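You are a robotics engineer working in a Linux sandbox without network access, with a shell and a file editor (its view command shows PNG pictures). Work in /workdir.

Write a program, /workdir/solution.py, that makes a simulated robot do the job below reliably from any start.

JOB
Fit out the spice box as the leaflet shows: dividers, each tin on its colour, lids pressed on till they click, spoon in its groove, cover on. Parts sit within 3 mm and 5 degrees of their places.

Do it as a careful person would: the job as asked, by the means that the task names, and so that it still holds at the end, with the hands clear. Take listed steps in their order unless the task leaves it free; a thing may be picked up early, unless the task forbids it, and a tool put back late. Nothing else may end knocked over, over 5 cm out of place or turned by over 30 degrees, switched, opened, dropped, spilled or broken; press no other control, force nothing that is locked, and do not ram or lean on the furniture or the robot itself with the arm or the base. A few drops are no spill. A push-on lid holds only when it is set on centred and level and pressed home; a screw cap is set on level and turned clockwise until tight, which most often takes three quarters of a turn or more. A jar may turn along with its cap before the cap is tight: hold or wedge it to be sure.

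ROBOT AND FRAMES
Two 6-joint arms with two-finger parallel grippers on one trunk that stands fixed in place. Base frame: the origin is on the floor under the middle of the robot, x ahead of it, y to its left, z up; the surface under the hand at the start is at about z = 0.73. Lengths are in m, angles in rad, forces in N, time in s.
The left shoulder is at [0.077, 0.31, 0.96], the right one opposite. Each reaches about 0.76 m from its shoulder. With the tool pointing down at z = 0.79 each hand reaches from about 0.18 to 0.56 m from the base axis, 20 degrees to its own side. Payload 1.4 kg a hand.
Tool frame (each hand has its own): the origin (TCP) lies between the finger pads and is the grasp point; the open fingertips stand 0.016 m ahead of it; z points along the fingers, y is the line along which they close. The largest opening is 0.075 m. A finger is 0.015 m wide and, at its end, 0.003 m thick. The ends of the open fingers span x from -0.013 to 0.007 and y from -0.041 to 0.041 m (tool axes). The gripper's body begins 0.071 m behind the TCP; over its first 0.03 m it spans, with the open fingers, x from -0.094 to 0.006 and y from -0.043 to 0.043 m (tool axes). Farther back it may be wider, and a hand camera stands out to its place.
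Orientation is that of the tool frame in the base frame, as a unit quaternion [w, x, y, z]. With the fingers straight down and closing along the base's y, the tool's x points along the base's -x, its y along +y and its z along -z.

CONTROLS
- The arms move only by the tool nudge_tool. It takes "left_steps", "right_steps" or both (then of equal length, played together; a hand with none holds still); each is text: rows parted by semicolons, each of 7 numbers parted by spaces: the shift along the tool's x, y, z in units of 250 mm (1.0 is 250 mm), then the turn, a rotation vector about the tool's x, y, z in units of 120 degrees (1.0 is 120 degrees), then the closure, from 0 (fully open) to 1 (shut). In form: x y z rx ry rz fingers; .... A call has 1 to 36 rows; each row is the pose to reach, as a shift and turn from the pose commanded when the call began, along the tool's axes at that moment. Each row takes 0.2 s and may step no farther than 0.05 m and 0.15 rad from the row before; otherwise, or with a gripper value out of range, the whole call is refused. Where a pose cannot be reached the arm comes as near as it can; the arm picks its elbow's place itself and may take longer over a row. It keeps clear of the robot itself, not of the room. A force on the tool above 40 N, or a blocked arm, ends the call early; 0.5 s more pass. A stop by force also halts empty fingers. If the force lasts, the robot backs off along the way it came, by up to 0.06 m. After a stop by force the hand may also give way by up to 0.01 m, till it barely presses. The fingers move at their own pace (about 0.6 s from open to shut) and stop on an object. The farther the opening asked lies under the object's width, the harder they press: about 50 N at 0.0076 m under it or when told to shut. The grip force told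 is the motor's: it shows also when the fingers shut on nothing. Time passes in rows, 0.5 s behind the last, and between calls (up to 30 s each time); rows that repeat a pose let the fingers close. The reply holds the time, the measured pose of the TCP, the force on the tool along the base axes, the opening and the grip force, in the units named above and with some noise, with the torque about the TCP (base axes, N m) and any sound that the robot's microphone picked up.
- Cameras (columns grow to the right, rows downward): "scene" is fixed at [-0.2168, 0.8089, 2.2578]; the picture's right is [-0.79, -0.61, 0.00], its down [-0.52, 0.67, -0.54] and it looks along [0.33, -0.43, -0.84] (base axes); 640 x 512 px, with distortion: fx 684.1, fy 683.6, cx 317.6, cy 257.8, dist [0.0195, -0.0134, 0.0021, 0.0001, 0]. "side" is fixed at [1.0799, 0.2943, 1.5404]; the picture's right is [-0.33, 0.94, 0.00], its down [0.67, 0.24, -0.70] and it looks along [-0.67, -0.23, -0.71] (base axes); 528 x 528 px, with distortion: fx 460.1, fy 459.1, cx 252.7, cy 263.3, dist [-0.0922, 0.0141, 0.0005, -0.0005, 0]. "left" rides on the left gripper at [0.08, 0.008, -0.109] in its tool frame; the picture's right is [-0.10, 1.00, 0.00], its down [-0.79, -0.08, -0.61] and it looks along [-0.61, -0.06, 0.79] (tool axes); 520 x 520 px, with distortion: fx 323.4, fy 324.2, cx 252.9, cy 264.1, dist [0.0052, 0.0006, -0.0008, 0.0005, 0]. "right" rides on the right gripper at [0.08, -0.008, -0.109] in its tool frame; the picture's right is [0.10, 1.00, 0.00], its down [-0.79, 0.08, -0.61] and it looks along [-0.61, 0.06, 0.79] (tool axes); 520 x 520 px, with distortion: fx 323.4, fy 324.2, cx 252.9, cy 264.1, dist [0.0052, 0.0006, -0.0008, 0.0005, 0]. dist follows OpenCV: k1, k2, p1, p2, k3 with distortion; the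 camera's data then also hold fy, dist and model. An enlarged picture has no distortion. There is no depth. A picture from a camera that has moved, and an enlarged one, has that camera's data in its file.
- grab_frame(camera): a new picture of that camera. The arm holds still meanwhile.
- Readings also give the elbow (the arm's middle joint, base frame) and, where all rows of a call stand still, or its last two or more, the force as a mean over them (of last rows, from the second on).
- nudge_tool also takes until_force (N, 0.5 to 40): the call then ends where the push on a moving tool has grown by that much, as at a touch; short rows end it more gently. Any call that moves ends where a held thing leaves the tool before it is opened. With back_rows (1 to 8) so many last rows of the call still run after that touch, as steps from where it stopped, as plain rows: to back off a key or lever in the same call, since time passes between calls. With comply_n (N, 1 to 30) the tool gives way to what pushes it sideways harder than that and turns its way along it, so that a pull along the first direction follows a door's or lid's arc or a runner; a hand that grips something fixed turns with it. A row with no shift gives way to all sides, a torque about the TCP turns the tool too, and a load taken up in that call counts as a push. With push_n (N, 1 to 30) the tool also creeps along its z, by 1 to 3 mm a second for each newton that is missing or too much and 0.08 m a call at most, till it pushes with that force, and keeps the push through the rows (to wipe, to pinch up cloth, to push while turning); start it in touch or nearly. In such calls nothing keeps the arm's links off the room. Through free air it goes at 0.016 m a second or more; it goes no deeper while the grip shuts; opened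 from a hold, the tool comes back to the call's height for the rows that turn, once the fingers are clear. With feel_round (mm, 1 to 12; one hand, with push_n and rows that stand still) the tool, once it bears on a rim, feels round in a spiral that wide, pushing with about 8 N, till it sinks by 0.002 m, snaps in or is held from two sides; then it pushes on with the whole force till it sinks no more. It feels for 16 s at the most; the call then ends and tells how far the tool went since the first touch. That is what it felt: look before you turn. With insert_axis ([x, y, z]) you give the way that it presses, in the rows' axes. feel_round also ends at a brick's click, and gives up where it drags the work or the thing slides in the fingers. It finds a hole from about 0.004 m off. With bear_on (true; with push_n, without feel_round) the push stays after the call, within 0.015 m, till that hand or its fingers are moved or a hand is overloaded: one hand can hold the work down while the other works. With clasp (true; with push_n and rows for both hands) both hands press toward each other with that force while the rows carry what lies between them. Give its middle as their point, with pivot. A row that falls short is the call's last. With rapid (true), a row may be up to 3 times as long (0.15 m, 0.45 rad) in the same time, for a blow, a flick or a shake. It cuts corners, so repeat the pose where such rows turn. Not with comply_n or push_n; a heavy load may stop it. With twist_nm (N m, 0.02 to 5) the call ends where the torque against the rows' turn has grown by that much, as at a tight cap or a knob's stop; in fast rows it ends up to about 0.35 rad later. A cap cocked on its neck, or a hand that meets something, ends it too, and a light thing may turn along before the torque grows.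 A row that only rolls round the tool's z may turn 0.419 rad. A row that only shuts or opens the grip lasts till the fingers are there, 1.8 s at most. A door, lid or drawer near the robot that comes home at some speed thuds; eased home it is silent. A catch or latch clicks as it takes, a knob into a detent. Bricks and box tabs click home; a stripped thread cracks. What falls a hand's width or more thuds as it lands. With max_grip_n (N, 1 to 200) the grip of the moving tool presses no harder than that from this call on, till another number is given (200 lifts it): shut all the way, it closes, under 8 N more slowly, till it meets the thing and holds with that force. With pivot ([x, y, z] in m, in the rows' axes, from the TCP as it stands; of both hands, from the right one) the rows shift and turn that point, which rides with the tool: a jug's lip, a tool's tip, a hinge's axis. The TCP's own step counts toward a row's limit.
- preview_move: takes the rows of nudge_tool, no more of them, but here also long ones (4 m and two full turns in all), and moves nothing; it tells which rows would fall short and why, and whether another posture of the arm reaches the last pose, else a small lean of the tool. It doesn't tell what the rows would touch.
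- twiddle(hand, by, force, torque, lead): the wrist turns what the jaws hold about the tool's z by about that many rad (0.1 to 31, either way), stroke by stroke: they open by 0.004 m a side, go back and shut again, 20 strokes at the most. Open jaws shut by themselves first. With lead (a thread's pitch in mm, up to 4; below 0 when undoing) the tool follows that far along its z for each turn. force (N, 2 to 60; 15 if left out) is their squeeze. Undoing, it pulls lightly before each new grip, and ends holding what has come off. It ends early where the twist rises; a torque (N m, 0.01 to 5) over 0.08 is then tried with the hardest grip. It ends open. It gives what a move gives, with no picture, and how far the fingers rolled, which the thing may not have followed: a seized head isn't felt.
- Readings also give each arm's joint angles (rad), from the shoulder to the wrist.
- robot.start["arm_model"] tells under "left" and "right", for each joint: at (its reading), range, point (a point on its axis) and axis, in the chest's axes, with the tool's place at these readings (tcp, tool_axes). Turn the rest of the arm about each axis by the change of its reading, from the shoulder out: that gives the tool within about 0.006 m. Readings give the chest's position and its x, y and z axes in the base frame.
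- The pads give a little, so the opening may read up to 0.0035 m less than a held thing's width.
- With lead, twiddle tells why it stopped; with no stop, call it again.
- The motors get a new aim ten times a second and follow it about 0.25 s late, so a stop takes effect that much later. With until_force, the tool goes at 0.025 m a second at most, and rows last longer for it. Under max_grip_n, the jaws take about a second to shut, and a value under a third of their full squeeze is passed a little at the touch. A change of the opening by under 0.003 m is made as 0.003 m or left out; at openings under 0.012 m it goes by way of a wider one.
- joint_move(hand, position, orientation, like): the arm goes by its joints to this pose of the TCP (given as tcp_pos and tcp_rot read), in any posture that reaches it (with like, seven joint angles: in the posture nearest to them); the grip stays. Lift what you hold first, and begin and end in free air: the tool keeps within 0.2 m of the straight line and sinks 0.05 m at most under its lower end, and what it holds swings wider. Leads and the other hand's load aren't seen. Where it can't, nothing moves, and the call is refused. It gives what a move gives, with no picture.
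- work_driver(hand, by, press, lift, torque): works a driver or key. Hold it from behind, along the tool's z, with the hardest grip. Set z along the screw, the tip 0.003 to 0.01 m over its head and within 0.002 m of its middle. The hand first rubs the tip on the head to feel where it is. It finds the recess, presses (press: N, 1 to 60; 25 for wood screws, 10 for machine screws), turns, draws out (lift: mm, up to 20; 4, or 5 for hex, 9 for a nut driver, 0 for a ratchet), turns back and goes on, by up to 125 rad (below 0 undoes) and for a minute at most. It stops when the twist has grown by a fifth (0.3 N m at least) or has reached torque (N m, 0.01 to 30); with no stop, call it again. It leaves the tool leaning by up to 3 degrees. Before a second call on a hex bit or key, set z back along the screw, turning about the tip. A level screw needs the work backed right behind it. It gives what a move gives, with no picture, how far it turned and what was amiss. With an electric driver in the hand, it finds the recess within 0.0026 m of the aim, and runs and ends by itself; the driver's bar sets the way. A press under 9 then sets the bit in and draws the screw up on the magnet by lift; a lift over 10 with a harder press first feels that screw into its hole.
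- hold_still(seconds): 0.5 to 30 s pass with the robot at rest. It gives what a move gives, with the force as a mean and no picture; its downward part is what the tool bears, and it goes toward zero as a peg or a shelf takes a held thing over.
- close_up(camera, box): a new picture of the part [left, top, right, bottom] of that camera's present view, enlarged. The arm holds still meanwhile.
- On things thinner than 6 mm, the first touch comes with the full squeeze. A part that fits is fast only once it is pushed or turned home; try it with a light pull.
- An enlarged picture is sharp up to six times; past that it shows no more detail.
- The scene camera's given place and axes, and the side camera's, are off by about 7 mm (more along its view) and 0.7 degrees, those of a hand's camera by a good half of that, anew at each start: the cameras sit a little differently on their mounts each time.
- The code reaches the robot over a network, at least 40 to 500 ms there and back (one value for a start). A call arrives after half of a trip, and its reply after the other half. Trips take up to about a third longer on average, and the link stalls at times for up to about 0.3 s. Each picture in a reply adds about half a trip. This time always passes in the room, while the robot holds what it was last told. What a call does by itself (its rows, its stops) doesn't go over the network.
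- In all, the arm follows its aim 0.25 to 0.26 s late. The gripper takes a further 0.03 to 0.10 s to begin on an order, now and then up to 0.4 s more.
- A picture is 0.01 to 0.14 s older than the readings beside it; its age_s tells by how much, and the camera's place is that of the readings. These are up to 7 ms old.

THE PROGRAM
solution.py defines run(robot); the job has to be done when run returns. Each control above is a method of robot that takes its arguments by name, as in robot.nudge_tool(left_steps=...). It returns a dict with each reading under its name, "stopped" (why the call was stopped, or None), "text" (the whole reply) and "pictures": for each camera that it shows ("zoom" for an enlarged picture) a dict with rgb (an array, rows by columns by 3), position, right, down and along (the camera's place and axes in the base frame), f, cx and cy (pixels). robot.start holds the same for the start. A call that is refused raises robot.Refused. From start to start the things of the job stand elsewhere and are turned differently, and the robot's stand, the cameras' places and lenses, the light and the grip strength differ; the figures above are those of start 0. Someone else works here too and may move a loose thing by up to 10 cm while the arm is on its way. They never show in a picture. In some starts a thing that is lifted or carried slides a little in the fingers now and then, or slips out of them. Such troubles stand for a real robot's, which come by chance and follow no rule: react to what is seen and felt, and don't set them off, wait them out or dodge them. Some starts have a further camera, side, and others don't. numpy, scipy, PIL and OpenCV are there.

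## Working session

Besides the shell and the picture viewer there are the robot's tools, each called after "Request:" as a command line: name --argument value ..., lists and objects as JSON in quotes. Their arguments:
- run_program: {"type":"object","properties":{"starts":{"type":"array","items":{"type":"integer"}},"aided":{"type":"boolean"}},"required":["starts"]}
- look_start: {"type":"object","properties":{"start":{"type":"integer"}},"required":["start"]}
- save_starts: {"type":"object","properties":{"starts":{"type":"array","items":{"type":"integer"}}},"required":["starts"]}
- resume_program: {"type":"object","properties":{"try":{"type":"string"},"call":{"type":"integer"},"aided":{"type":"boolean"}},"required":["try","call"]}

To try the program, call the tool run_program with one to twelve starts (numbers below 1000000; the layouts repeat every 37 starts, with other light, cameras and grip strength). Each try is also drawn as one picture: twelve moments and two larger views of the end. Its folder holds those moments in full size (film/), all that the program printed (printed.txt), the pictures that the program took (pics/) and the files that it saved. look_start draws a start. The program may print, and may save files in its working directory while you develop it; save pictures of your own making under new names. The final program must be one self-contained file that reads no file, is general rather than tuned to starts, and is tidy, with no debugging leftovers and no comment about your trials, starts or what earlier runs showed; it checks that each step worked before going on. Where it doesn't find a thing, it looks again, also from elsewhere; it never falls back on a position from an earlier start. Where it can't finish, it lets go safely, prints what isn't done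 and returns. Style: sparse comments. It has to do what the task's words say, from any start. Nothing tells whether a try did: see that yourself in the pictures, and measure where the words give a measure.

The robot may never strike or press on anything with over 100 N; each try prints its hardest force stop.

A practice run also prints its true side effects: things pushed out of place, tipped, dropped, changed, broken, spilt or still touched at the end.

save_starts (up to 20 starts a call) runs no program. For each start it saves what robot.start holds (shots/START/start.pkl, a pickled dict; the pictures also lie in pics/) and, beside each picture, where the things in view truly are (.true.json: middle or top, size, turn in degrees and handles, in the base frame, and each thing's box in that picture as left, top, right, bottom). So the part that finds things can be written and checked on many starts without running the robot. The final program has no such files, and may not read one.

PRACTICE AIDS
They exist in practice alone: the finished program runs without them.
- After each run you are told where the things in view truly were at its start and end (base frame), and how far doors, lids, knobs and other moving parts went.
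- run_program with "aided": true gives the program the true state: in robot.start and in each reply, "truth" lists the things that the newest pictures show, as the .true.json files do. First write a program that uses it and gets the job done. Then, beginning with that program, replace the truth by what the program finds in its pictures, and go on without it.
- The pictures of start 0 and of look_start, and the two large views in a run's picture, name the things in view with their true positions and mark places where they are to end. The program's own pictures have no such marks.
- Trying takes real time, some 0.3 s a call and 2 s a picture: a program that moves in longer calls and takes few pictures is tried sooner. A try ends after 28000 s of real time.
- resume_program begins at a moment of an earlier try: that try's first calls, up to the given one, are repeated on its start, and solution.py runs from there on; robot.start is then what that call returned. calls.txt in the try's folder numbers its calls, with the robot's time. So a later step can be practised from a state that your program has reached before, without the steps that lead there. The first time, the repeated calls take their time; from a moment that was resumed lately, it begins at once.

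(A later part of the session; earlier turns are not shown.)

```bash
cd /workdir && cat src/job.py | head -520
```

```text
from calib import *  #dev
from grasps import *  #dev
from plan0 import *  #dev
from devkit import mm, note, snap  #dev

SAFE = TABLE + 0.17
RELAY = 1.2
RIM = 0.007
# How far the box may be from where a picture should have it: the spread, and the range to search.
ELSEWHERE = [0.01, 0.01, 0.004, 0.012, 0.012, 0.05], [0.01, 0.01, 0, 0, 0, 0.05]
NUDGED = [0.004, 0.004, 0.0004, 0.003, 0.003, 0.03], [0.006, 0.006, 0, 0, 0, 0.04]
ASKEW = [0.01, 0.01, 0.01, 0.01, 0.01, 0.02], [0.012, 0.012, 0, 0, 0, 0.02]
STEADY = [0.001, 0.001, 0.0015, 0.003, 0.003, 0.003], [0.003, 0.003, 0.003, 0, 0, 0]


def aloft(T):
    """T, moved up to the safe height and out from the robot's plate."""
    return frame(np.maximum(T[:3, 3], [0.25, -1, SAFE]), T[:3, :3])


class Job:
    def __init__(self, robot):
        self.link = Link(robot)
        self.arms = [Arm(self.link, name) for name in ("left", "right")]
        self.world = World()
        self.bare = np.zeros((0, 2))
        self.trip = None
        for thing in self.world.parts:
            thing.grasps = grasps_for(thing)

    def other(self, arm):
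        return self.arms[arm is self.arms[0]]

    # Looking round

    def survey(self):
        """Look over the table with both hands, learn the arms' errors from the box, and find the things."""
        world, views, sightings = self.world, [], []

        def look(arm):
            view = arm.look()
            views.append(view)
            fit = sight_box(view)
            if fit:
                sightings.append((view, inv(view.T) @ fit.T, fit.info))
            return view

        def adjust():
            if not sightings:
                raise Trouble("the box was not found")
            view, seen, _ = max(sightings, key=lambda s: s[2][2, 2])
            T = view.T @ seen
            world.box.put(calibrate(self.arms, sightings, flat(*T[:2, 3], TABLE + FLOOR, yaw_of(T)))[0])
            for view in views:
                view.arm.place(view)

        def tour(arm, poses):
            seen = []
            for T in poses:
                try:
                    arm.move(T, rest=3)
                    seen.append(look(arm))
                except Trouble:
                    arm.slide(UP * 0.02)
                    arm.sync()
            return seen

        for arm in self.arms:
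            find_mount(arm, [look(arm)])
        with contextlib.suppress(Trouble):
            self.arms[1].move(park_pose(self.arms[1]))
        for arm in self.arms:
            arm.closure = 1.0
            tour(arm, [survey_pose(arm, *pose) for pose in SURVEY[arm.name]])
            adjust()
            arm.closure = 0.0
            find_mount(arm, tour(arm, calibration_poses(arm, world.box.T[:3, 3], 4)))
            self.park(arm)
        adjust()
        world.find_room(views)
        plan = Plan(views)
        for thing in [world.cover, world.rack, *sorted(world.tins, key=lambda t: t.colour == "black"),
                      *world.lids, world.spoon]:
            world.locate(thing, plan)
        note("survey", [f"{t.name[:3]}{t.sure * 100:.0f}" for t in world.things if hasattr(t, "sure")])  #dev
        self.bare = plan.bare()

    def find(self, thing):
        """Look for a thing anew: first round where it was last, then all over the table."""
        world, views = self.world, []
        centres = [] if thing.last is None else [thing.last]
        centres += [np.array([x, y, TABLE]) for x, y in SEARCH]
        for k, centre in enumerate(centres):
            arm = self.nearest_arm(centre)
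            arm.closure, arm.skew = 1.0, np.eye(4)
            self.park(self.other(arm))
            for T in lookouts(world, arm, centre):
                self.travel(arm, T)
                views.append(arm.look())
            near = k == 0 and thing.last is not None
            area = np.repeat(centre[:2], 2) + [-0.14, 0.14, -0.14, 0.14] if near else AREA
            sure = world.locate(thing, Plan(views, area)) if views else 0
            note(" find", thing.name, k, len(views), "%.2f" % sure, "c", self.link.robot.count())  #dev
            if sure:
                return
        raise Trouble(f"the {thing.name} was not found")

    # Moving about

    def park(self, arm):
        """Take an arm out of the way; what it holds stays upright."""
        arm.skew, T = np.eye(4), park_pose(arm)
        if arm.holding:
            now = arm.true(arm.aim)
            turn = np.arctan2(*(T[:2, 3] - arm.chain.base)[::-1]) - np.arctan2(*(now[:2, 3] - arm.chain.base)[::-1])
            T = arm.nearest(frame(T[:3, 3] + [0.03, 0, -0.05], rot(UP * turn) @ now[:3, :3]))
        if np.linalg.norm(arm.true(arm.aim)[:3, 3] - T[:3, 3]) > 0.02:
            self.travel(arm, T)

    def watch(self, arm):
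        """Have an idle arm look at the box from its own side."""
        T = watch_pose(arm, self.world.box.T[:3, 3])
        if np.linalg.norm(untwist(inv(arm.true(arm.aim)) @ T)) > 0.08:
            arm.closure, arm.skew = 0.0, np.eye(4)
            self.travel(arm, T)

    def travel(self, arm, T):
        """To T by way of the safe height, round the leaflet."""
        start = arm.true(arm.aim)
        path = arm.route(start, T)
        if np.linalg.norm(T[:2, 3] - start[:2, 3]) > 0.04 or np.linalg.norm(untwist(inv(start) @ T)[3:]) > 0.3:
            A, B = (arm.nearest(aloft(P)) for P in (start, T))
            level = arm.route(A, B)
            for pull in (0.0, 0.04, 0.08, 0.12, 0.16):
                bow = np.sin(np.pi * np.arange(1, len(level)) / len(level)) ** 0.5
                path = [arm.nearest(aloft(flat(-pull * b, 0) @ P)) for b, P in zip(bow, level[:-1])] + [B]
                if min(self.world.headroom(P) for P in path) > min(0.015, *map(self.world.headroom, (A, B))) - 0.002:
                    break
            path = arm.route(start, A) + path + arm.route(B, T)
        arm.follow(path + [T] * 2)
        arm.sync()
        if np.linalg.norm(arm.pose()[:3, 3] - T[:3, 3]) > 0.025:
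            raise Trouble(f"the {arm.name} arm does not get to its place")

    # Planning

    def efforts(self, thing, T, tight):
        return [efforts(self.world, arm, thing, thing.grasps, T, tight) for arm in self.arms]

    def cheapest(self, thing, picks, places, care=1.0):
        return min((Trip(arm, thing, thing.grasps, a, b, care) for arm, a, b in zip(self.arms, picks, places)),
                   key=lambda t: t.cost)

    def nearest_arm(self, point):
        return min((arm for arm in self.arms if not arm.holding), key=lambda a: np.linalg.norm(a.chain.base - point[:2]))

    def drawing(self, thing):
        """The best trip that draws a thing toward the nearer shoulder."""
        arm, best = self.nearest_arm(thing.T[:3, 3]), None
        for point, R, way, cost in sorted(strokes(arm, thing), key=lambda stroke: stroke[3]):
            if best and cost >= best.cost:
                break
            T = frame(point - R @ TIP, R)
            trip = Trip(arm, thing, [Grasp(inv(thing.T) @ T)], [(cost, thing.T)],
                        [(stroke_effort(self.world, arm, thing, T, way), frame(way) @ thing.T)])
            best = trip if not best or trip.cost < best.cost else best
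        return best

    def plan(self, thing):
        """The next trip: to the thing's seat, or to a spot on the table from where that is easier."""
        box = self.world.box
        inside = np.linalg.norm((inv(box.T @ thing.seat) @ thing.T)[:3, 3]) < 0.009
        picks, places = self.efforts(thing, thing.T, inside), self.efforts(thing, box.T @ thing.seat, True)
        trip = self.cheapest(thing, picks, picks if inside else places)
        trip.final, trip.inside, total = True, inside, trip.cost
        if total > RELAY + 0.2 and thing.kind != "divider" and not inside:
            for spot in self.spots(thing):
                first = self.cheapest(thing, picks, self.efforts(thing, spot, True), 0.4)
                second = self.cheapest(thing, self.efforts(thing, spot, False), places)
                if RELAY + first.cost + second.cost < total:
                    trip, total = first, RELAY + first.cost + second.cost
        if thing.kind == "lid" and not inside and (not np.isfinite(total) or trip.grasp.lean > 0.8):
            trip = min(trip, self.drawing(thing), key=lambda t: t.cost)
        if not np.isfinite(trip.cost):
            raise Trouble(f"the {thing.name} is out of reach")
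        turn = yaw_of(inv(box.T @ thing.seat) @ trip.target)
        if len(thing.symmetry) < 3:
            turn = min(thing.symmetry, key=lambda yaw: abs(wrap(yaw - turn)))
        trip.box, trip.seat = box, thing.seat @ flat(0, 0, 0, turn)
        return trip

    def spots(self, thing):
        """Free places on the table where a thing can be put down, handy for both arms."""
        world = self.world
        xy = lattice((0.2, -0.25), (0.55, 0.45), 0.01)
        bare = cKDTree(self.bare)
        xy = xy[[bare.query(p + disc(thing.radius + 0.006, 0.008))[0].max() < 0.005 for p in xy]]
        gap = world.distance(np.column_stack([xy, np.full(len(xy), TABLE + 0.004)]), world.others(thing))
        xy, chosen = xy[gap > thing.radius + 0.02], []
        for wish in ((0.33, 0.02), (0.38, -0.06), (0.33, 0.12), (0.42, 0.0)) if len(xy) else ():
            p = xy[np.argmin(np.linalg.norm(xy - wish, axis=1))]
            if all(np.linalg.norm(p - c) > 0.02 for c in chosen):
                chosen.append(p)
        return [flat(*p, TABLE, yaw) for p in chosen for yaw in (turns(6) if len(thing.symmetry) < 3 else [0])]

    def pair_lids(self):
        """Give each tin the lid that is easiest to bring to it."""
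        world = self.world
        seats = [tin.seat @ flat(0, 0, NECK) for tin in world.tins]
        places = [self.efforts(world.lids[0], world.box.T @ seat, True) for seat in seats]
        costs = np.zeros((len(seats), len(seats)))
        for i, lid in enumerate(world.lids):
            if lid.T is not None:
                picks = self.efforts(lid, lid.T, False)
                costs[i] = [min(self.cheapest(lid, picks, p).cost, 4) for p in places]
        for lid, k in zip(world.lids, linear_sum_assignment(costs)[1]):
            lid.tin, lid.seat, lid.name = world.tins[k], seats[k], f"lid of the {world.tins[k].name}"
        world.parts[9:15] = sorted(world.lids, key=lambda lid: 1 if lid.T is None else lid.T[0, 3])

    # Taking and leaving

    def sight(self, trip, within):
        """Place anew the thing that the hand is about to take; returns the tool's pose for the grasp."""
        world, thing = self.world, trip.thing
        view, turn = trip.arm.look(), inv(thing.stand(thing.T)) @ trip.source
        if thing in world.rack.riders and within > 0.01:
            fit = world.fit(world.rack, world.rack.T, view)
            note(" rack %.2f/%d" % (fit.support, fit.count), mm(untwist(inv(world.rack.T) @ fit.T)))  #dev
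            if fit.support < 0.4:
                raise Missing(world.rack)
            world.rack.put(fit.T)
        if thing.kind == "divider":
            fit = Fit([view], thing.shape, thing.T, [0.002, 0.001, 0.0005, 0.003, 0.002, 0.005],
                      world.around(thing, thing.T), [0, 0.002, 0, 0, 0, 0], (0.002, 0.001))
        else:
            fit = world.fit(thing, thing.T, view, within)
        note(" seen %.2f/%d" % (fit.support, fit.count), mm(untwist(inv(thing.T) @ fit.T)), "c", self.link.robot.count())  #dev
        snap(self, [fit])  #dev
        if fit.support < 0.4:
            raise Missing(thing)
        thing.put(fit.T)
        trip.source = thing.stand(thing.T) @ turn
        return trip.source @ trip.grasp.T

    def opening(self, trip, T):
        """As wide an opening as is of use and fits between the things around."""
        for opening in np.linspace(trip.grasp.wide, trip.grasp.loose, 4):
            P, room = hand_points(round(opening, 4))
            if self.world.clearance(apply(T, P), room, trip.thing) > 0.002:
                break
        return opening

    def approach(self, trip):
        """Bring the fingers to their place at the thing, looking twice on the way."""
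        arm, T, mate = trip.arm, trip.source @ trip.grasp.T, self.other(trip.arm)
        if min(np.linalg.norm(mate.pose()[:2, 3] - P[:2, 3]) for P in (T, trip.target)) < 0.27 or mate.pose()[2, 3] < 0.96:
            self.park(mate)
        height = max(0.03, TABLE + 0.075 - T[2, 3])
        arm.closure, arm.skew = 1 - self.opening(trip, T) / OPEN, np.eye(4)
        self.travel(arm, arm.nearest(raised(T, height)))
        arm.descend(raised(self.sight(trip, 0.012), -0.002), height - 0.006)
        T = self.sight(trip, 0.004)
        n = self.link.robot.count()  #dev
        miss = arm.trim(T, [0, 0, 0.01], 0.0013 if trip.grasp.width else 0.002, 0.0015)
        note(" trim", self.link.robot.count() - n, mm(miss))  #dev
        return T, miss

    def draw(self, trip):
        """Draw a thing over the table with the shut fingertips."""
        arm, thing, way = trip.arm, trip.thing, trip.target[:3, 3] - trip.source[:3, 3]
        self.approach(trip)
        def peek(tag):  #dev
            if thing.kind != "lid": return  #dev
            fit = self.world.fit(thing, thing.T, arm.look(), 0.025); snap(self, [fit]); thing.put(thing.stand(fit.T))  #dev
            d = fit.T[:3, 3] - apply(arm.pose(), TIP); R = arm.pose()[:3, :3]  #dev
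            note("  peek", tag, "%.2f" % fit.support, "tip beyond %.1f side %.1f z %.1f" % (-d @ unit(R[:, 2] * [1, 1, 0]) * 1e3, d @ R[:, 0] * 1e3, -d[2] * 1e3), "moved", mm(untwist(inv(T0) @ fit.T)), "c", self.link.robot.count())  #dev
        T0 = thing.T; peek("down")  #dev
        start, height, sag = arm.true(arm.aim), arm.pose()[2, 3], 0.0
        for shares in np.split(np.linspace(0, 1, 21)[1:], 4):
            arm.follow([frame(way * share + UP * sag) @ start for share in shares])
            sag += 0.7 * np.clip(height - arm.pose()[2, 3], -0.004, 0.004)
            note("   sag %.1f" % (sag * 1e3))  #dev
        thing.put(frame(way * .85) @ thing.T); peek("end"); thing.put(T0)  #dev
        note(" drawn", mm(untwist(inv(frame(way) @ start) @ arm.pose())), arm.reading("wrist_force"))  #dev
        arm.move(frame(-0.004 * unit(way)) @ arm.pose(), rest=1)
        arm.move(raised(arm.pose(), 0.05), 0.008)
        thing.put(frame(way - 0.006 * unit(way)) @ thing.T)
        self.world.lose(thing)

    def draw_box(self):
        """Draw the box a little nearer if it stands at the end of the arms' reach."""
        world, box = self.world, self.world.box
        places = [self.efforts(d, box.T @ d.seat, True) for d in world.dividers]
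        if max(self.cheapest(d, p, p).cost for d, p in zip(world.dividers, places)) > 4:
            self.trip = self.drawing(box)
            note("box", self.trip.arm.name, "draw cost %.2f" % self.trip.cost, mm(untwist(self.trip.target @ inv(self.trip.source))))  #dev
            if np.isfinite(self.trip.cost):
                self.draw(self.trip)

    def pick(self, trip):
        world, arm, thing, grasp = self.world, trip.arm, trip.thing, trip.grasp
        T, miss = self.approach(trip)
        push = arm.reading("wrist_force")[2]
        if np.hypot(*miss[:2]) > 0.005 or miss[2] < (-0.002 if push > 18 else -0.006):
            raise Trouble(f"the fingers do not get to the {thing.name}")
        if thing.kind == "spoon" and push < 10 and apply(T, TIP)[2] < TABLE + 0.005:
            arm.slide(-UP * (0.003 + max(-miss[2], 0)), 0.001)
        trip.held = inv(arm.pose()) @ trip.source
        trip.held[1, 3] = 0
        arm.grip(0)
        note(" grip", arm.reading("opening"), arm.reading("grip_force"))  #dev
        if abs(arm.reading("opening") + 0.001 - grasp.width) > 0.0035:
            arm.grip(self.opening(trip, T))
            raise Missing(thing)
        if thing.kind in ("tin", "lid") and not trip.inside:
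            self.bare = np.vstack([self.bare, disc(0.035, 0.004) + thing.T[:2, 3]])
        world.take(thing)
        arm.holding = max(grasp.width - 0.005, 0.0015)
        if not trip.inside:
            arm.slide(UP * 0.02, 0.005)

    def let_go(self, trip):
        arm, T = trip.arm, trip.arm.pose()
        trip.thing.put(T @ trip.held)
        arm.holding = 0
        arm.grip(self.opening(trip, T))
        arm.slide(UP * max(0.035, TABLE + 0.095 - T[2, 3]), 0.006)
        arm.sync()

    def put_down(self, trip):
        arm, thing = trip.arm, trip.thing
        goal, arm.skew = trip.target @ inv(trip.held), np.eye(4)
        self.travel(arm, arm.nearest(raised(goal, 0.055)))
        arm.descend(raised(goal, -0.004), 0.03)
        self.let_go(trip)
        thing.put(flat(*thing.T[:2, 3], TABLE, yaw_of(thing.T)))

    def shed(self, trip):
        """Put the held thing down on the table, where it was taken if there is no better spot."""
        ways = [(efforts(self.world, trip.arm, trip.thing, [trip.grasp], spot, True)[0]) for spot in self.spots(trip.thing)]
        trip.target = min(ways + [(9, trip.source)], key=lambda way: way[0])[1]
        self.put_down(trip)

    # Watching the work in the box

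    def views(self, trip, anew=False):
        """A picture from the working hand and one from the other, each set right by the box.

        At first the working hand tells where the box stands; after that the still one tells how it moves.
        """
        world, box, arm, tin = self.world, self.world.box, trip.arm, trip.thing.tin
        own = arm.look()
        far = self.other(arm).zoom(apply(box.T, lattice((-0.105, -0.11, -0.01), (0.105, 0.075, 0.06), 0.1)))
        for part in gripper_parts(own.opening):
            far.block(apply(own.tool, part), 0.005)
        self.said, self.debug = "", []  #dev

        def sight(view, sigma, search):
            scene = world.scene(*box.load(tin))
            if arm.holding:
                scene.append((trip.thing.shape, own.tool @ trip.held))
            fit = Fit([view], box.outline(tin), box.T, sigma, scene, search)
            self.said += " %.2f/%d " % (fit.support, fit.count) + mm(untwist(inv(box.T) @ fit.T))  #dev
            self.debug.append(fit)  #dev
            return fit

        def correct(view, T, fit, lasting=True):
            shift = T @ inv(fit.T)
            view.T, view.tool = shift @ view.T, shift @ view.tool
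            if lasting:
                view.arm.skew = shift @ view.arm.skew

        covered = trip.thing is world.cover
        if covered and anew:
            fit = sight(far, *ASKEW)
        else:
            fit = sight(own, *ELSEWHERE) if anew else sight(far, *NUDGED)
            if fit.support > 0.3:
                box.put(upright(frame(np.r_[fit.T[:2, 3], box.T[2, 3]], fit.T[:3, :3])))
        if fit.support <= 0.3:
            note(self.said); snap(self, self.debug)  #dev
            raise Missing(box)
        correct(own if anew and not covered else far, box.T, fit, anew)
        if covered:
            T = own.tool @ trip.held if arm.holding else trip.thing.T
            fits = [Fit([view], trip.thing.shape, T, ELSEWHERE[0], search=ASKEW[1]) for view in (far, own)]
            self.said += "".join(" c %.2f/%d " % (f.support, f.count) + mm(untwist(inv(T) @ f.T)) for f in fits)  #dev
            self.debug += fits  #dev
            if fits[0].support < 0.3:
                raise Missing(box)
            correct(own, fits[0].T, fits[1])
        elif anew:
            correct(far, box.T, sight(far, *ASKEW))
        else:
            correct(own, box.T, sight(own, *STEADY))
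        trip.views = own, far
        return own, far

    def observe(self, trip, anew=False):
        """The held thing's pose from its seat."""
        world, thing = self.world, trip.thing
        views = self.views(trip, anew)
        tool = inv(trip.held)
        pinch = flat(*apply(tool, [0, 0, 0.005]), np.arctan2(-tool[0, 1], tool[1, 1]))
        fit = Fit(views, thing.shape, views[0].tool @ trip.held, [0.004, 0.0006, 0.004, 0.006, 0.06, 0.005],
                  world.scene(), [0.003, 0, 0.005, 0, 0.08, 0], (0.002, 0.0012, 0.0008), 0.03, pinch)
        trip.held = inv(views[0].tool) @ fit.T
        X = inv(world.box.T @ trip.seat) @ fit.T
        snap(self, self.debug + [fit])  #dev
        note("  obs", mm(untwist(X)), "| %.2f/%d" % (fit.support, fit.count), mm(untwist(trip.grasp.T @ trip.held)), "|" + self.said, "| F", trip.arm.reading("wrist_force")[2], "c", self.link.robot.count())  #dev
        return X

    def refit(self, trip, thing):
        """Place anew a tin or a lid that stands in the box."""
        world = self.world
        scene = world.scene(thing, thing.tin)
        if trip.arm.holding:
            scene.append((trip.thing.shape, trip.views[0].tool @ trip.held))
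        fit = Fit(trip.views, thing.shape, thing.T, [0.002, 0.002, 0.0005, 0.002, 0.002, 0.001], scene,
                  [0.003, 0.003, 0, 0, 0, 0], (0.002, 0.0012, 0.0008), 0.03)
        if fit.count > 40 and fit.support > 0.45:
            world.stow(thing, frame(np.r_[fit.T[:2, 3], thing.T[2, 3]], thing.T[:3, :3]))
        self.said += " %.2f/%d:%.1f,%.1f" % (fit.support, fit.count, *(world.offset(thing)[:2, 3] * 1000))  #dev

    def check(self, trip):
        """See where the thing has come to rest, and whether the tins still stand in their places."""
        world, thing = self.world, trip.thing
        guess = inv(world.box.T) @ thing.T
        views = self.views(trip)
        fit = Fit(views, thing.shape, world.box.T @ guess,
                  [0.005, 0.005, 0.005, 0.03, 0.03, 0.05 if len(thing.symmetry) < 3 else 0.001],
                  world.scene(thing), [0.004, 0.004, 0.004, 0, 0, 0], (0.002, 0.0012, 0.0008), 0.03)
        X = inv(world.box.T @ trip.seat) @ fit.T
        snap(self, self.debug + [fit])  #dev
        note("  rests", mm(untwist(X)), "| %.2f/%d" % (fit.support, fit.count), "|" + self.said, "c", self.link.robot.count())  #dev
        if fit.support < 0.25:
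            raise Missing(thing)
        level = X[2, 3] < 0.002 and tilt_of(X) < 0.06
        thing.fast = thing.fast and X[2, 3] < 0.004
        world.stow(thing, world.box.T @ trip.seat @ (flat(*X[:2, 3], 0, yaw_of(X)) if level else X))
        thing.done = level and world.placed(thing) and (thing.kind != "lid" or thing.fast)
        self.said = "   others"  #dev
        for tin in world.tins if thing.kind != "cover" else ():
            top = tin.load()[-1]
            if top.done and top is not thing and tin is not thing.tin:
                self.refit(trip, top)
                top.done = world.placed(top)
        note(self.said)  #dev

    # Setting things in

    def hover(self, trip, height):
        if not trip.inside:
            self.travel(trip.arm, trip.arm.nearest(trip.goal(height)))
        self.watch(self.other(trip.arm))
        trip.bias = np.zeros(3)
        return self.observe(trip, True)

    def sway(self, trip, X, rows, sizes):
        """Bring the held thing slowly toward a pose from its seat, while the wrist sways it."""
        arm = trip.arm
        way = untwist(inv(arm.aim) @ arm.order(trip.goal(0, frame(trip.bias) @ X)))
        arm.wiggle([arm.aim @ twist(way * min(1, k / (rows - 4))) for k in range(1, rows + 1)],
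                   trip.held[:3, 3], trip.box.T @ trip.seat, sizes)
        return self.observe(trip)

    def lower(self, trip, X, rows=14, sizes=(0.003, 0.003, 0.012)):
        """Sway down to a pose in free air, and learn how far the arm trails."""
        seen = self.sway(trip, X, rows, sizes)
        trip.bias -= [0.7, 0.7, 0.9] * np.clip(seen[:3, 3] - X[:3, 3], -0.006, 0.006)
        trip.bias = np.clip(trip.bias, [-0.008, -0.008, -0.005], 0.008)
        return seen

    def settle(self, trip, X):
        """From X, bring the held thing or the fingertips onto its seat or just over it, as near the middle as may be."""
        for attempt in range(7):
            least = max(-apply(inv(trip.held), FINGER[2:5])[:, 2].min(), 0)
            gap = X[2, 3] - least
            near = np.hypot(*X[:2, 3]) < 0.0013 + 0.0002 * attempt and abs(yaw_of(X)) < 0.04
            if gap < 0.002 and near or gap > 0.007 and attempt > 1 or attempt == 6:
                break
            if gap < 0.005:
                trip.arm.slide(UP * (trip.goal(least + 0.006)[2, 3] - trip.arm.true(trip.arm.aim)[2, 3]), 0.003)
            X = self.lower(trip, flat(0, 0, least + 0.0004))
        if gap > 0.004:
            raise Trouble(f"the {trip.thing.name} does not go down onto its seat")

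    def set_divider(self, trip):
        arm, half, bias = trip.arm, trip.thing.radius, np.zeros(3)
        X = self.hover(trip, 0.05)
        if not trip.inside:
            arm.descend(trip.goal(0.031), 0.012)
            X = self.observe(trip)
        for step in range(14):
            target, foot = trip.box.T @ trip.seat, trip.held[:3, 3]
            ends = X[2, 3] + half * X[2, 0] * np.array([-1, 1])
            if ends.max() < 0.0012:
                return
            if ends.max() < 0.0268:
                way = untwist(inv(arm.aim) @ arm.order(trip.goal(max(X[2, 3] - 0.012, -0.005))))
                arm.wiggle([arm.aim @ twist(way * min(1, k / 9)) for k in range(1, 13)], foot, target, [0.002, 0.002, 0.012])
            else:
                bias -= 0.6 * np.r_[X[:2, 3], yaw_of(X)]
                pitch = np.clip(untwist(X)[4], -0.02, 0.02) * (ends.min() < 0.0265)
                T = trip.goal(0.029 - half * abs(pitch), flat(*bias[:2], 0, bias[2]) @ frame(R=rot([0, pitch, 0])))
                arm.wiggle([arm.order(raised(arm.lag(T), -0.007 * min(1, k / 24))) for k in range(1, 31)],
                           foot, target, [0.0025, 0.005, 0.026])
            X = self.observe(trip)
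        raise Trouble(f"the {trip.thing.name} does not go into its slots")

    def set_tin(self, trip):
        X = self.hover(trip, 0.06)
        if not trip.inside:
            self.lower(trip, flat(0, 0, 0.036))
            X = self.lower(trip, flat(0, 0, 0.008), 18)
        self.settle(trip, X)

    def hook(self, trip):
        """Tip the lid a little, so that its low edge finds its way round the tin's neck."""
        arm, tin, seat = trip.arm, trip.thing.tin, trip.box.T @ trip.seat
```

```bash
cd /workdir && sed -n 520,680p src/job.py; cat src/main.py
```

```text
        arm, tin, seat = trip.arm, trip.thing.tin, trip.box.T @ trip.seat
        inward = np.r_[seat[:2, :2].T @ unit(arm.chain.base - seat[:2, 3]), 0]
        tilt = frame(R=rot(0.07 * np.cross(UP, inward)))
        for attempt in range(5):
            self.refit(trip, tin)
            note("   tin", self.said.split()[-1])  #dev
            over = flat(*(inv(trip.box.T @ trip.seat) @ tin.T)[:2, 3]) @ frame(0.0012 * inward) @ tilt
            arm.move(trip.goal(0.02, over), 0.01, 0)
            self.lower(trip, raised(over, 0.011), 14, (0.004, 0.004, 0))
            X = self.sway(trip, raised(over, 0.003), 28, (0.004, 0.004, 0))
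            if X[2, 3] < RIM - 0.0014:
                return
            arm.slide(UP * 0.025)
            self.observe(trip)
        raise Trouble(f"the {trip.thing.name} does not go on")

    def press(self, trip, limit):
        """Press straight down on the held thing until it clicks, then ease off."""
        arm, force = trip.arm, 0
        rest = arm.aim
        for more in (10, 7, 4, 3, 3, 3, 3, 3):
            arm.send([arm.pressing(rest, trip.held[:3, 3], force + more * k / 6) for k in range(1, 7)])
            force += more
            note("  push", force, arm.reading("wrist_force"), self.link.sounds)  #dev
            if self.clicked() or np.linalg.norm(arm.reading("wrist_force")) > limit:
                break
        arm.send([arm.pressing(rest, trip.held[:3, 3], f) for f in np.linspace(force, 0, 12)])

    def clicked(self):
        return "snap" in self.link.sounds or "click" in self.link.sounds

    def pull(self, trip):
        """Lift the lid a little, and see whether its tin comes along."""
        tin = trip.thing.tin
        self.lower(trip, flat(0, 0, 0.011))
        lid = trip.views[0].tool @ trip.held
        scene = self.world.scene(tin) + [(trip.thing.shape, lid)]
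        along, left = (Fit(trip.views, tin.shape, T, [0.002, 0.002, 0.0005, 0.01, 0.01, 0.001], scene,
                           [0.003, 0.003, 0, 0, 0, 0], (0.001, 0.0008), 0.03) for T in (lid @ flat(0, 0, -NECK), tin.T))
        note("   pull %.2f/%d %.2f/%d" % (along.support, along.count, left.support, left.count))  #dev
        return along.support > left.support

    def set_lid(self, trip):
        lid = trip.thing
        X = self.hover(trip, 0.04)
        self.link.sounds = ""
        if X[2, 3] > RIM - 0.0014 and not lid.fast:
            self.hook(trip)
        for limit in () if lid.fast else (28, 32):
            if not self.clicked():
                self.sway(trip, flat(0, 0, 0.001), 16, (0.004, 0.004, 0))
                self.press(trip, limit)
        lid.fast = lid.fast or self.clicked() or self.pull(trip)
        if not lid.fast:
            raise Trouble(f"the {lid.name} does not click")
        if self.link.sounds: self.pull(trip)  #dev
        self.settle(trip, self.observe(trip))

    def set_spoon(self, trip):
        X = self.hover(trip, 0.06)
        if not trip.inside:
            self.lower(trip, flat(0, 0, 0.026))
            X = self.lower(trip, flat(0, 0, 0.012))
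        self.settle(trip, X)

    def set_cover(self, trip):
        X = self.hover(trip, 0.06)
        if not trip.inside:
            self.lower(trip, flat(0, 0, 0.03))
            X = self.lower(trip, flat(0, 0, 0.013))
        for attempt in range(5):
            X = self.sway(trip, flat(0, 0, 0.001 - 0.002 * attempt), 30, (0.004, 0.004, 0.02))
            if X[2, 3] < 0.0012:
                return
        raise Trouble("the cover does not go on")

    # The job

    def step(self, thing):
        """One trip with a thing, or the rest of it."""
        world = self.world
        for lost in (world.box, world.rack if thing in world.rack.riders else thing):
            if lost.T is None and not (lost is thing and self.holding()):
                self.find(lost)
        if not self.holding():
            self.trip = None
            self.trip = trip = self.plan(thing)
            note(thing.name, trip.arm.name, "inside" if trip.inside else "final" if trip.final else "relay" if trip.grasp.width else "draw", "cost %.2f lean %.0f" % (trip.cost, np.degrees(trip.grasp.lean)), "bend %.2f %.2f" % tuple(trip.arm.chain.bend(trip.arm.posture(T @ trip.grasp.T)) for T in (trip.source, trip.target)), "t", self.link.last["t"], "call", self.link.robot.count())  #dev
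            if not trip.grasp.width:
                return self.draw(trip)
            self.pick(trip)
        if not self.trip.final:
            return self.put_down(self.trip)
        getattr(self, "set_" + thing.kind)(self.trip)
        self.let_go(self.trip)
        self.check(self.trip)

    def holding(self):
        return any(arm.holding for arm in self.arms)

    def recover(self, trouble):
        """Draw the working hand back after something has gone wrong."""
        trip = self.trip
        if isinstance(trouble, Missing):
            self.world.lose(trouble.thing)
        if trip is None:
            return
        arm = trip.arm
        if not arm.holding:
            self.world.mishaps.append(trip.source @ trip.grasp.T)
        if arm.holding and arm.reading("opening") < arm.holding:
            trip.thing.put(arm.pose() @ trip.held)
            self.world.lose(trip.thing)
            arm.holding = 0
        for _ in range(4) if not trip.inside or not arm.holding else ():
            try:
                arm.slide(UP * np.clip(TABLE + 0.13 - arm.pose()[2, 3], 0.002, 0.1), 0.005)
                return arm.sync()
            except Trouble:
                continue

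    def leave(self):
        """Set down whatever is still held, and take both hands clear."""
        if self.holding():
            with contextlib.suppress(Trouble):
                self.shed(self.trip)
        for arm in self.arms:
            with contextlib.suppress(Trouble):
                self.park(arm)

    def work(self):
        world = self.world
        try:
            if world.box.tries: raise StopIteration  #dev
            world.box.tries = 1  #dev
            self.draw_box()
        except StopIteration: pass  #dev
        except Trouble as trouble:
            self.recover(trouble)
        while world.todo():
            thing = world.todo()[0]
            if self.holding():
                thing = self.trip.thing
            if thing.kind == "lid" and thing.tin is None:
                self.pair_lids()
            thing.tries += 1
            if thing.tries > 14:
                raise Trouble(f"the {thing.name} could not be put in its place")
            try:
                self.step(thing)
            except Trouble as trouble:
                note("TROUBLE", trouble, "c", self.link.robot.count())  #dev
                self.recover(trouble)
            self.after(thing)  #dev
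from job import *  #dev


def run(robot):
    job = Job(robot)
    try:
        job.survey()
        job.work()
    except Trouble as trouble:
        print(f"Stopped: {trouble}.")
    finally:
        job.leave()
    left = [thing.name for thing in job.world.todo()]
    print("Not done: " + ", ".join(left) + "." if left else "The spice box is fitted out and covered.")
```

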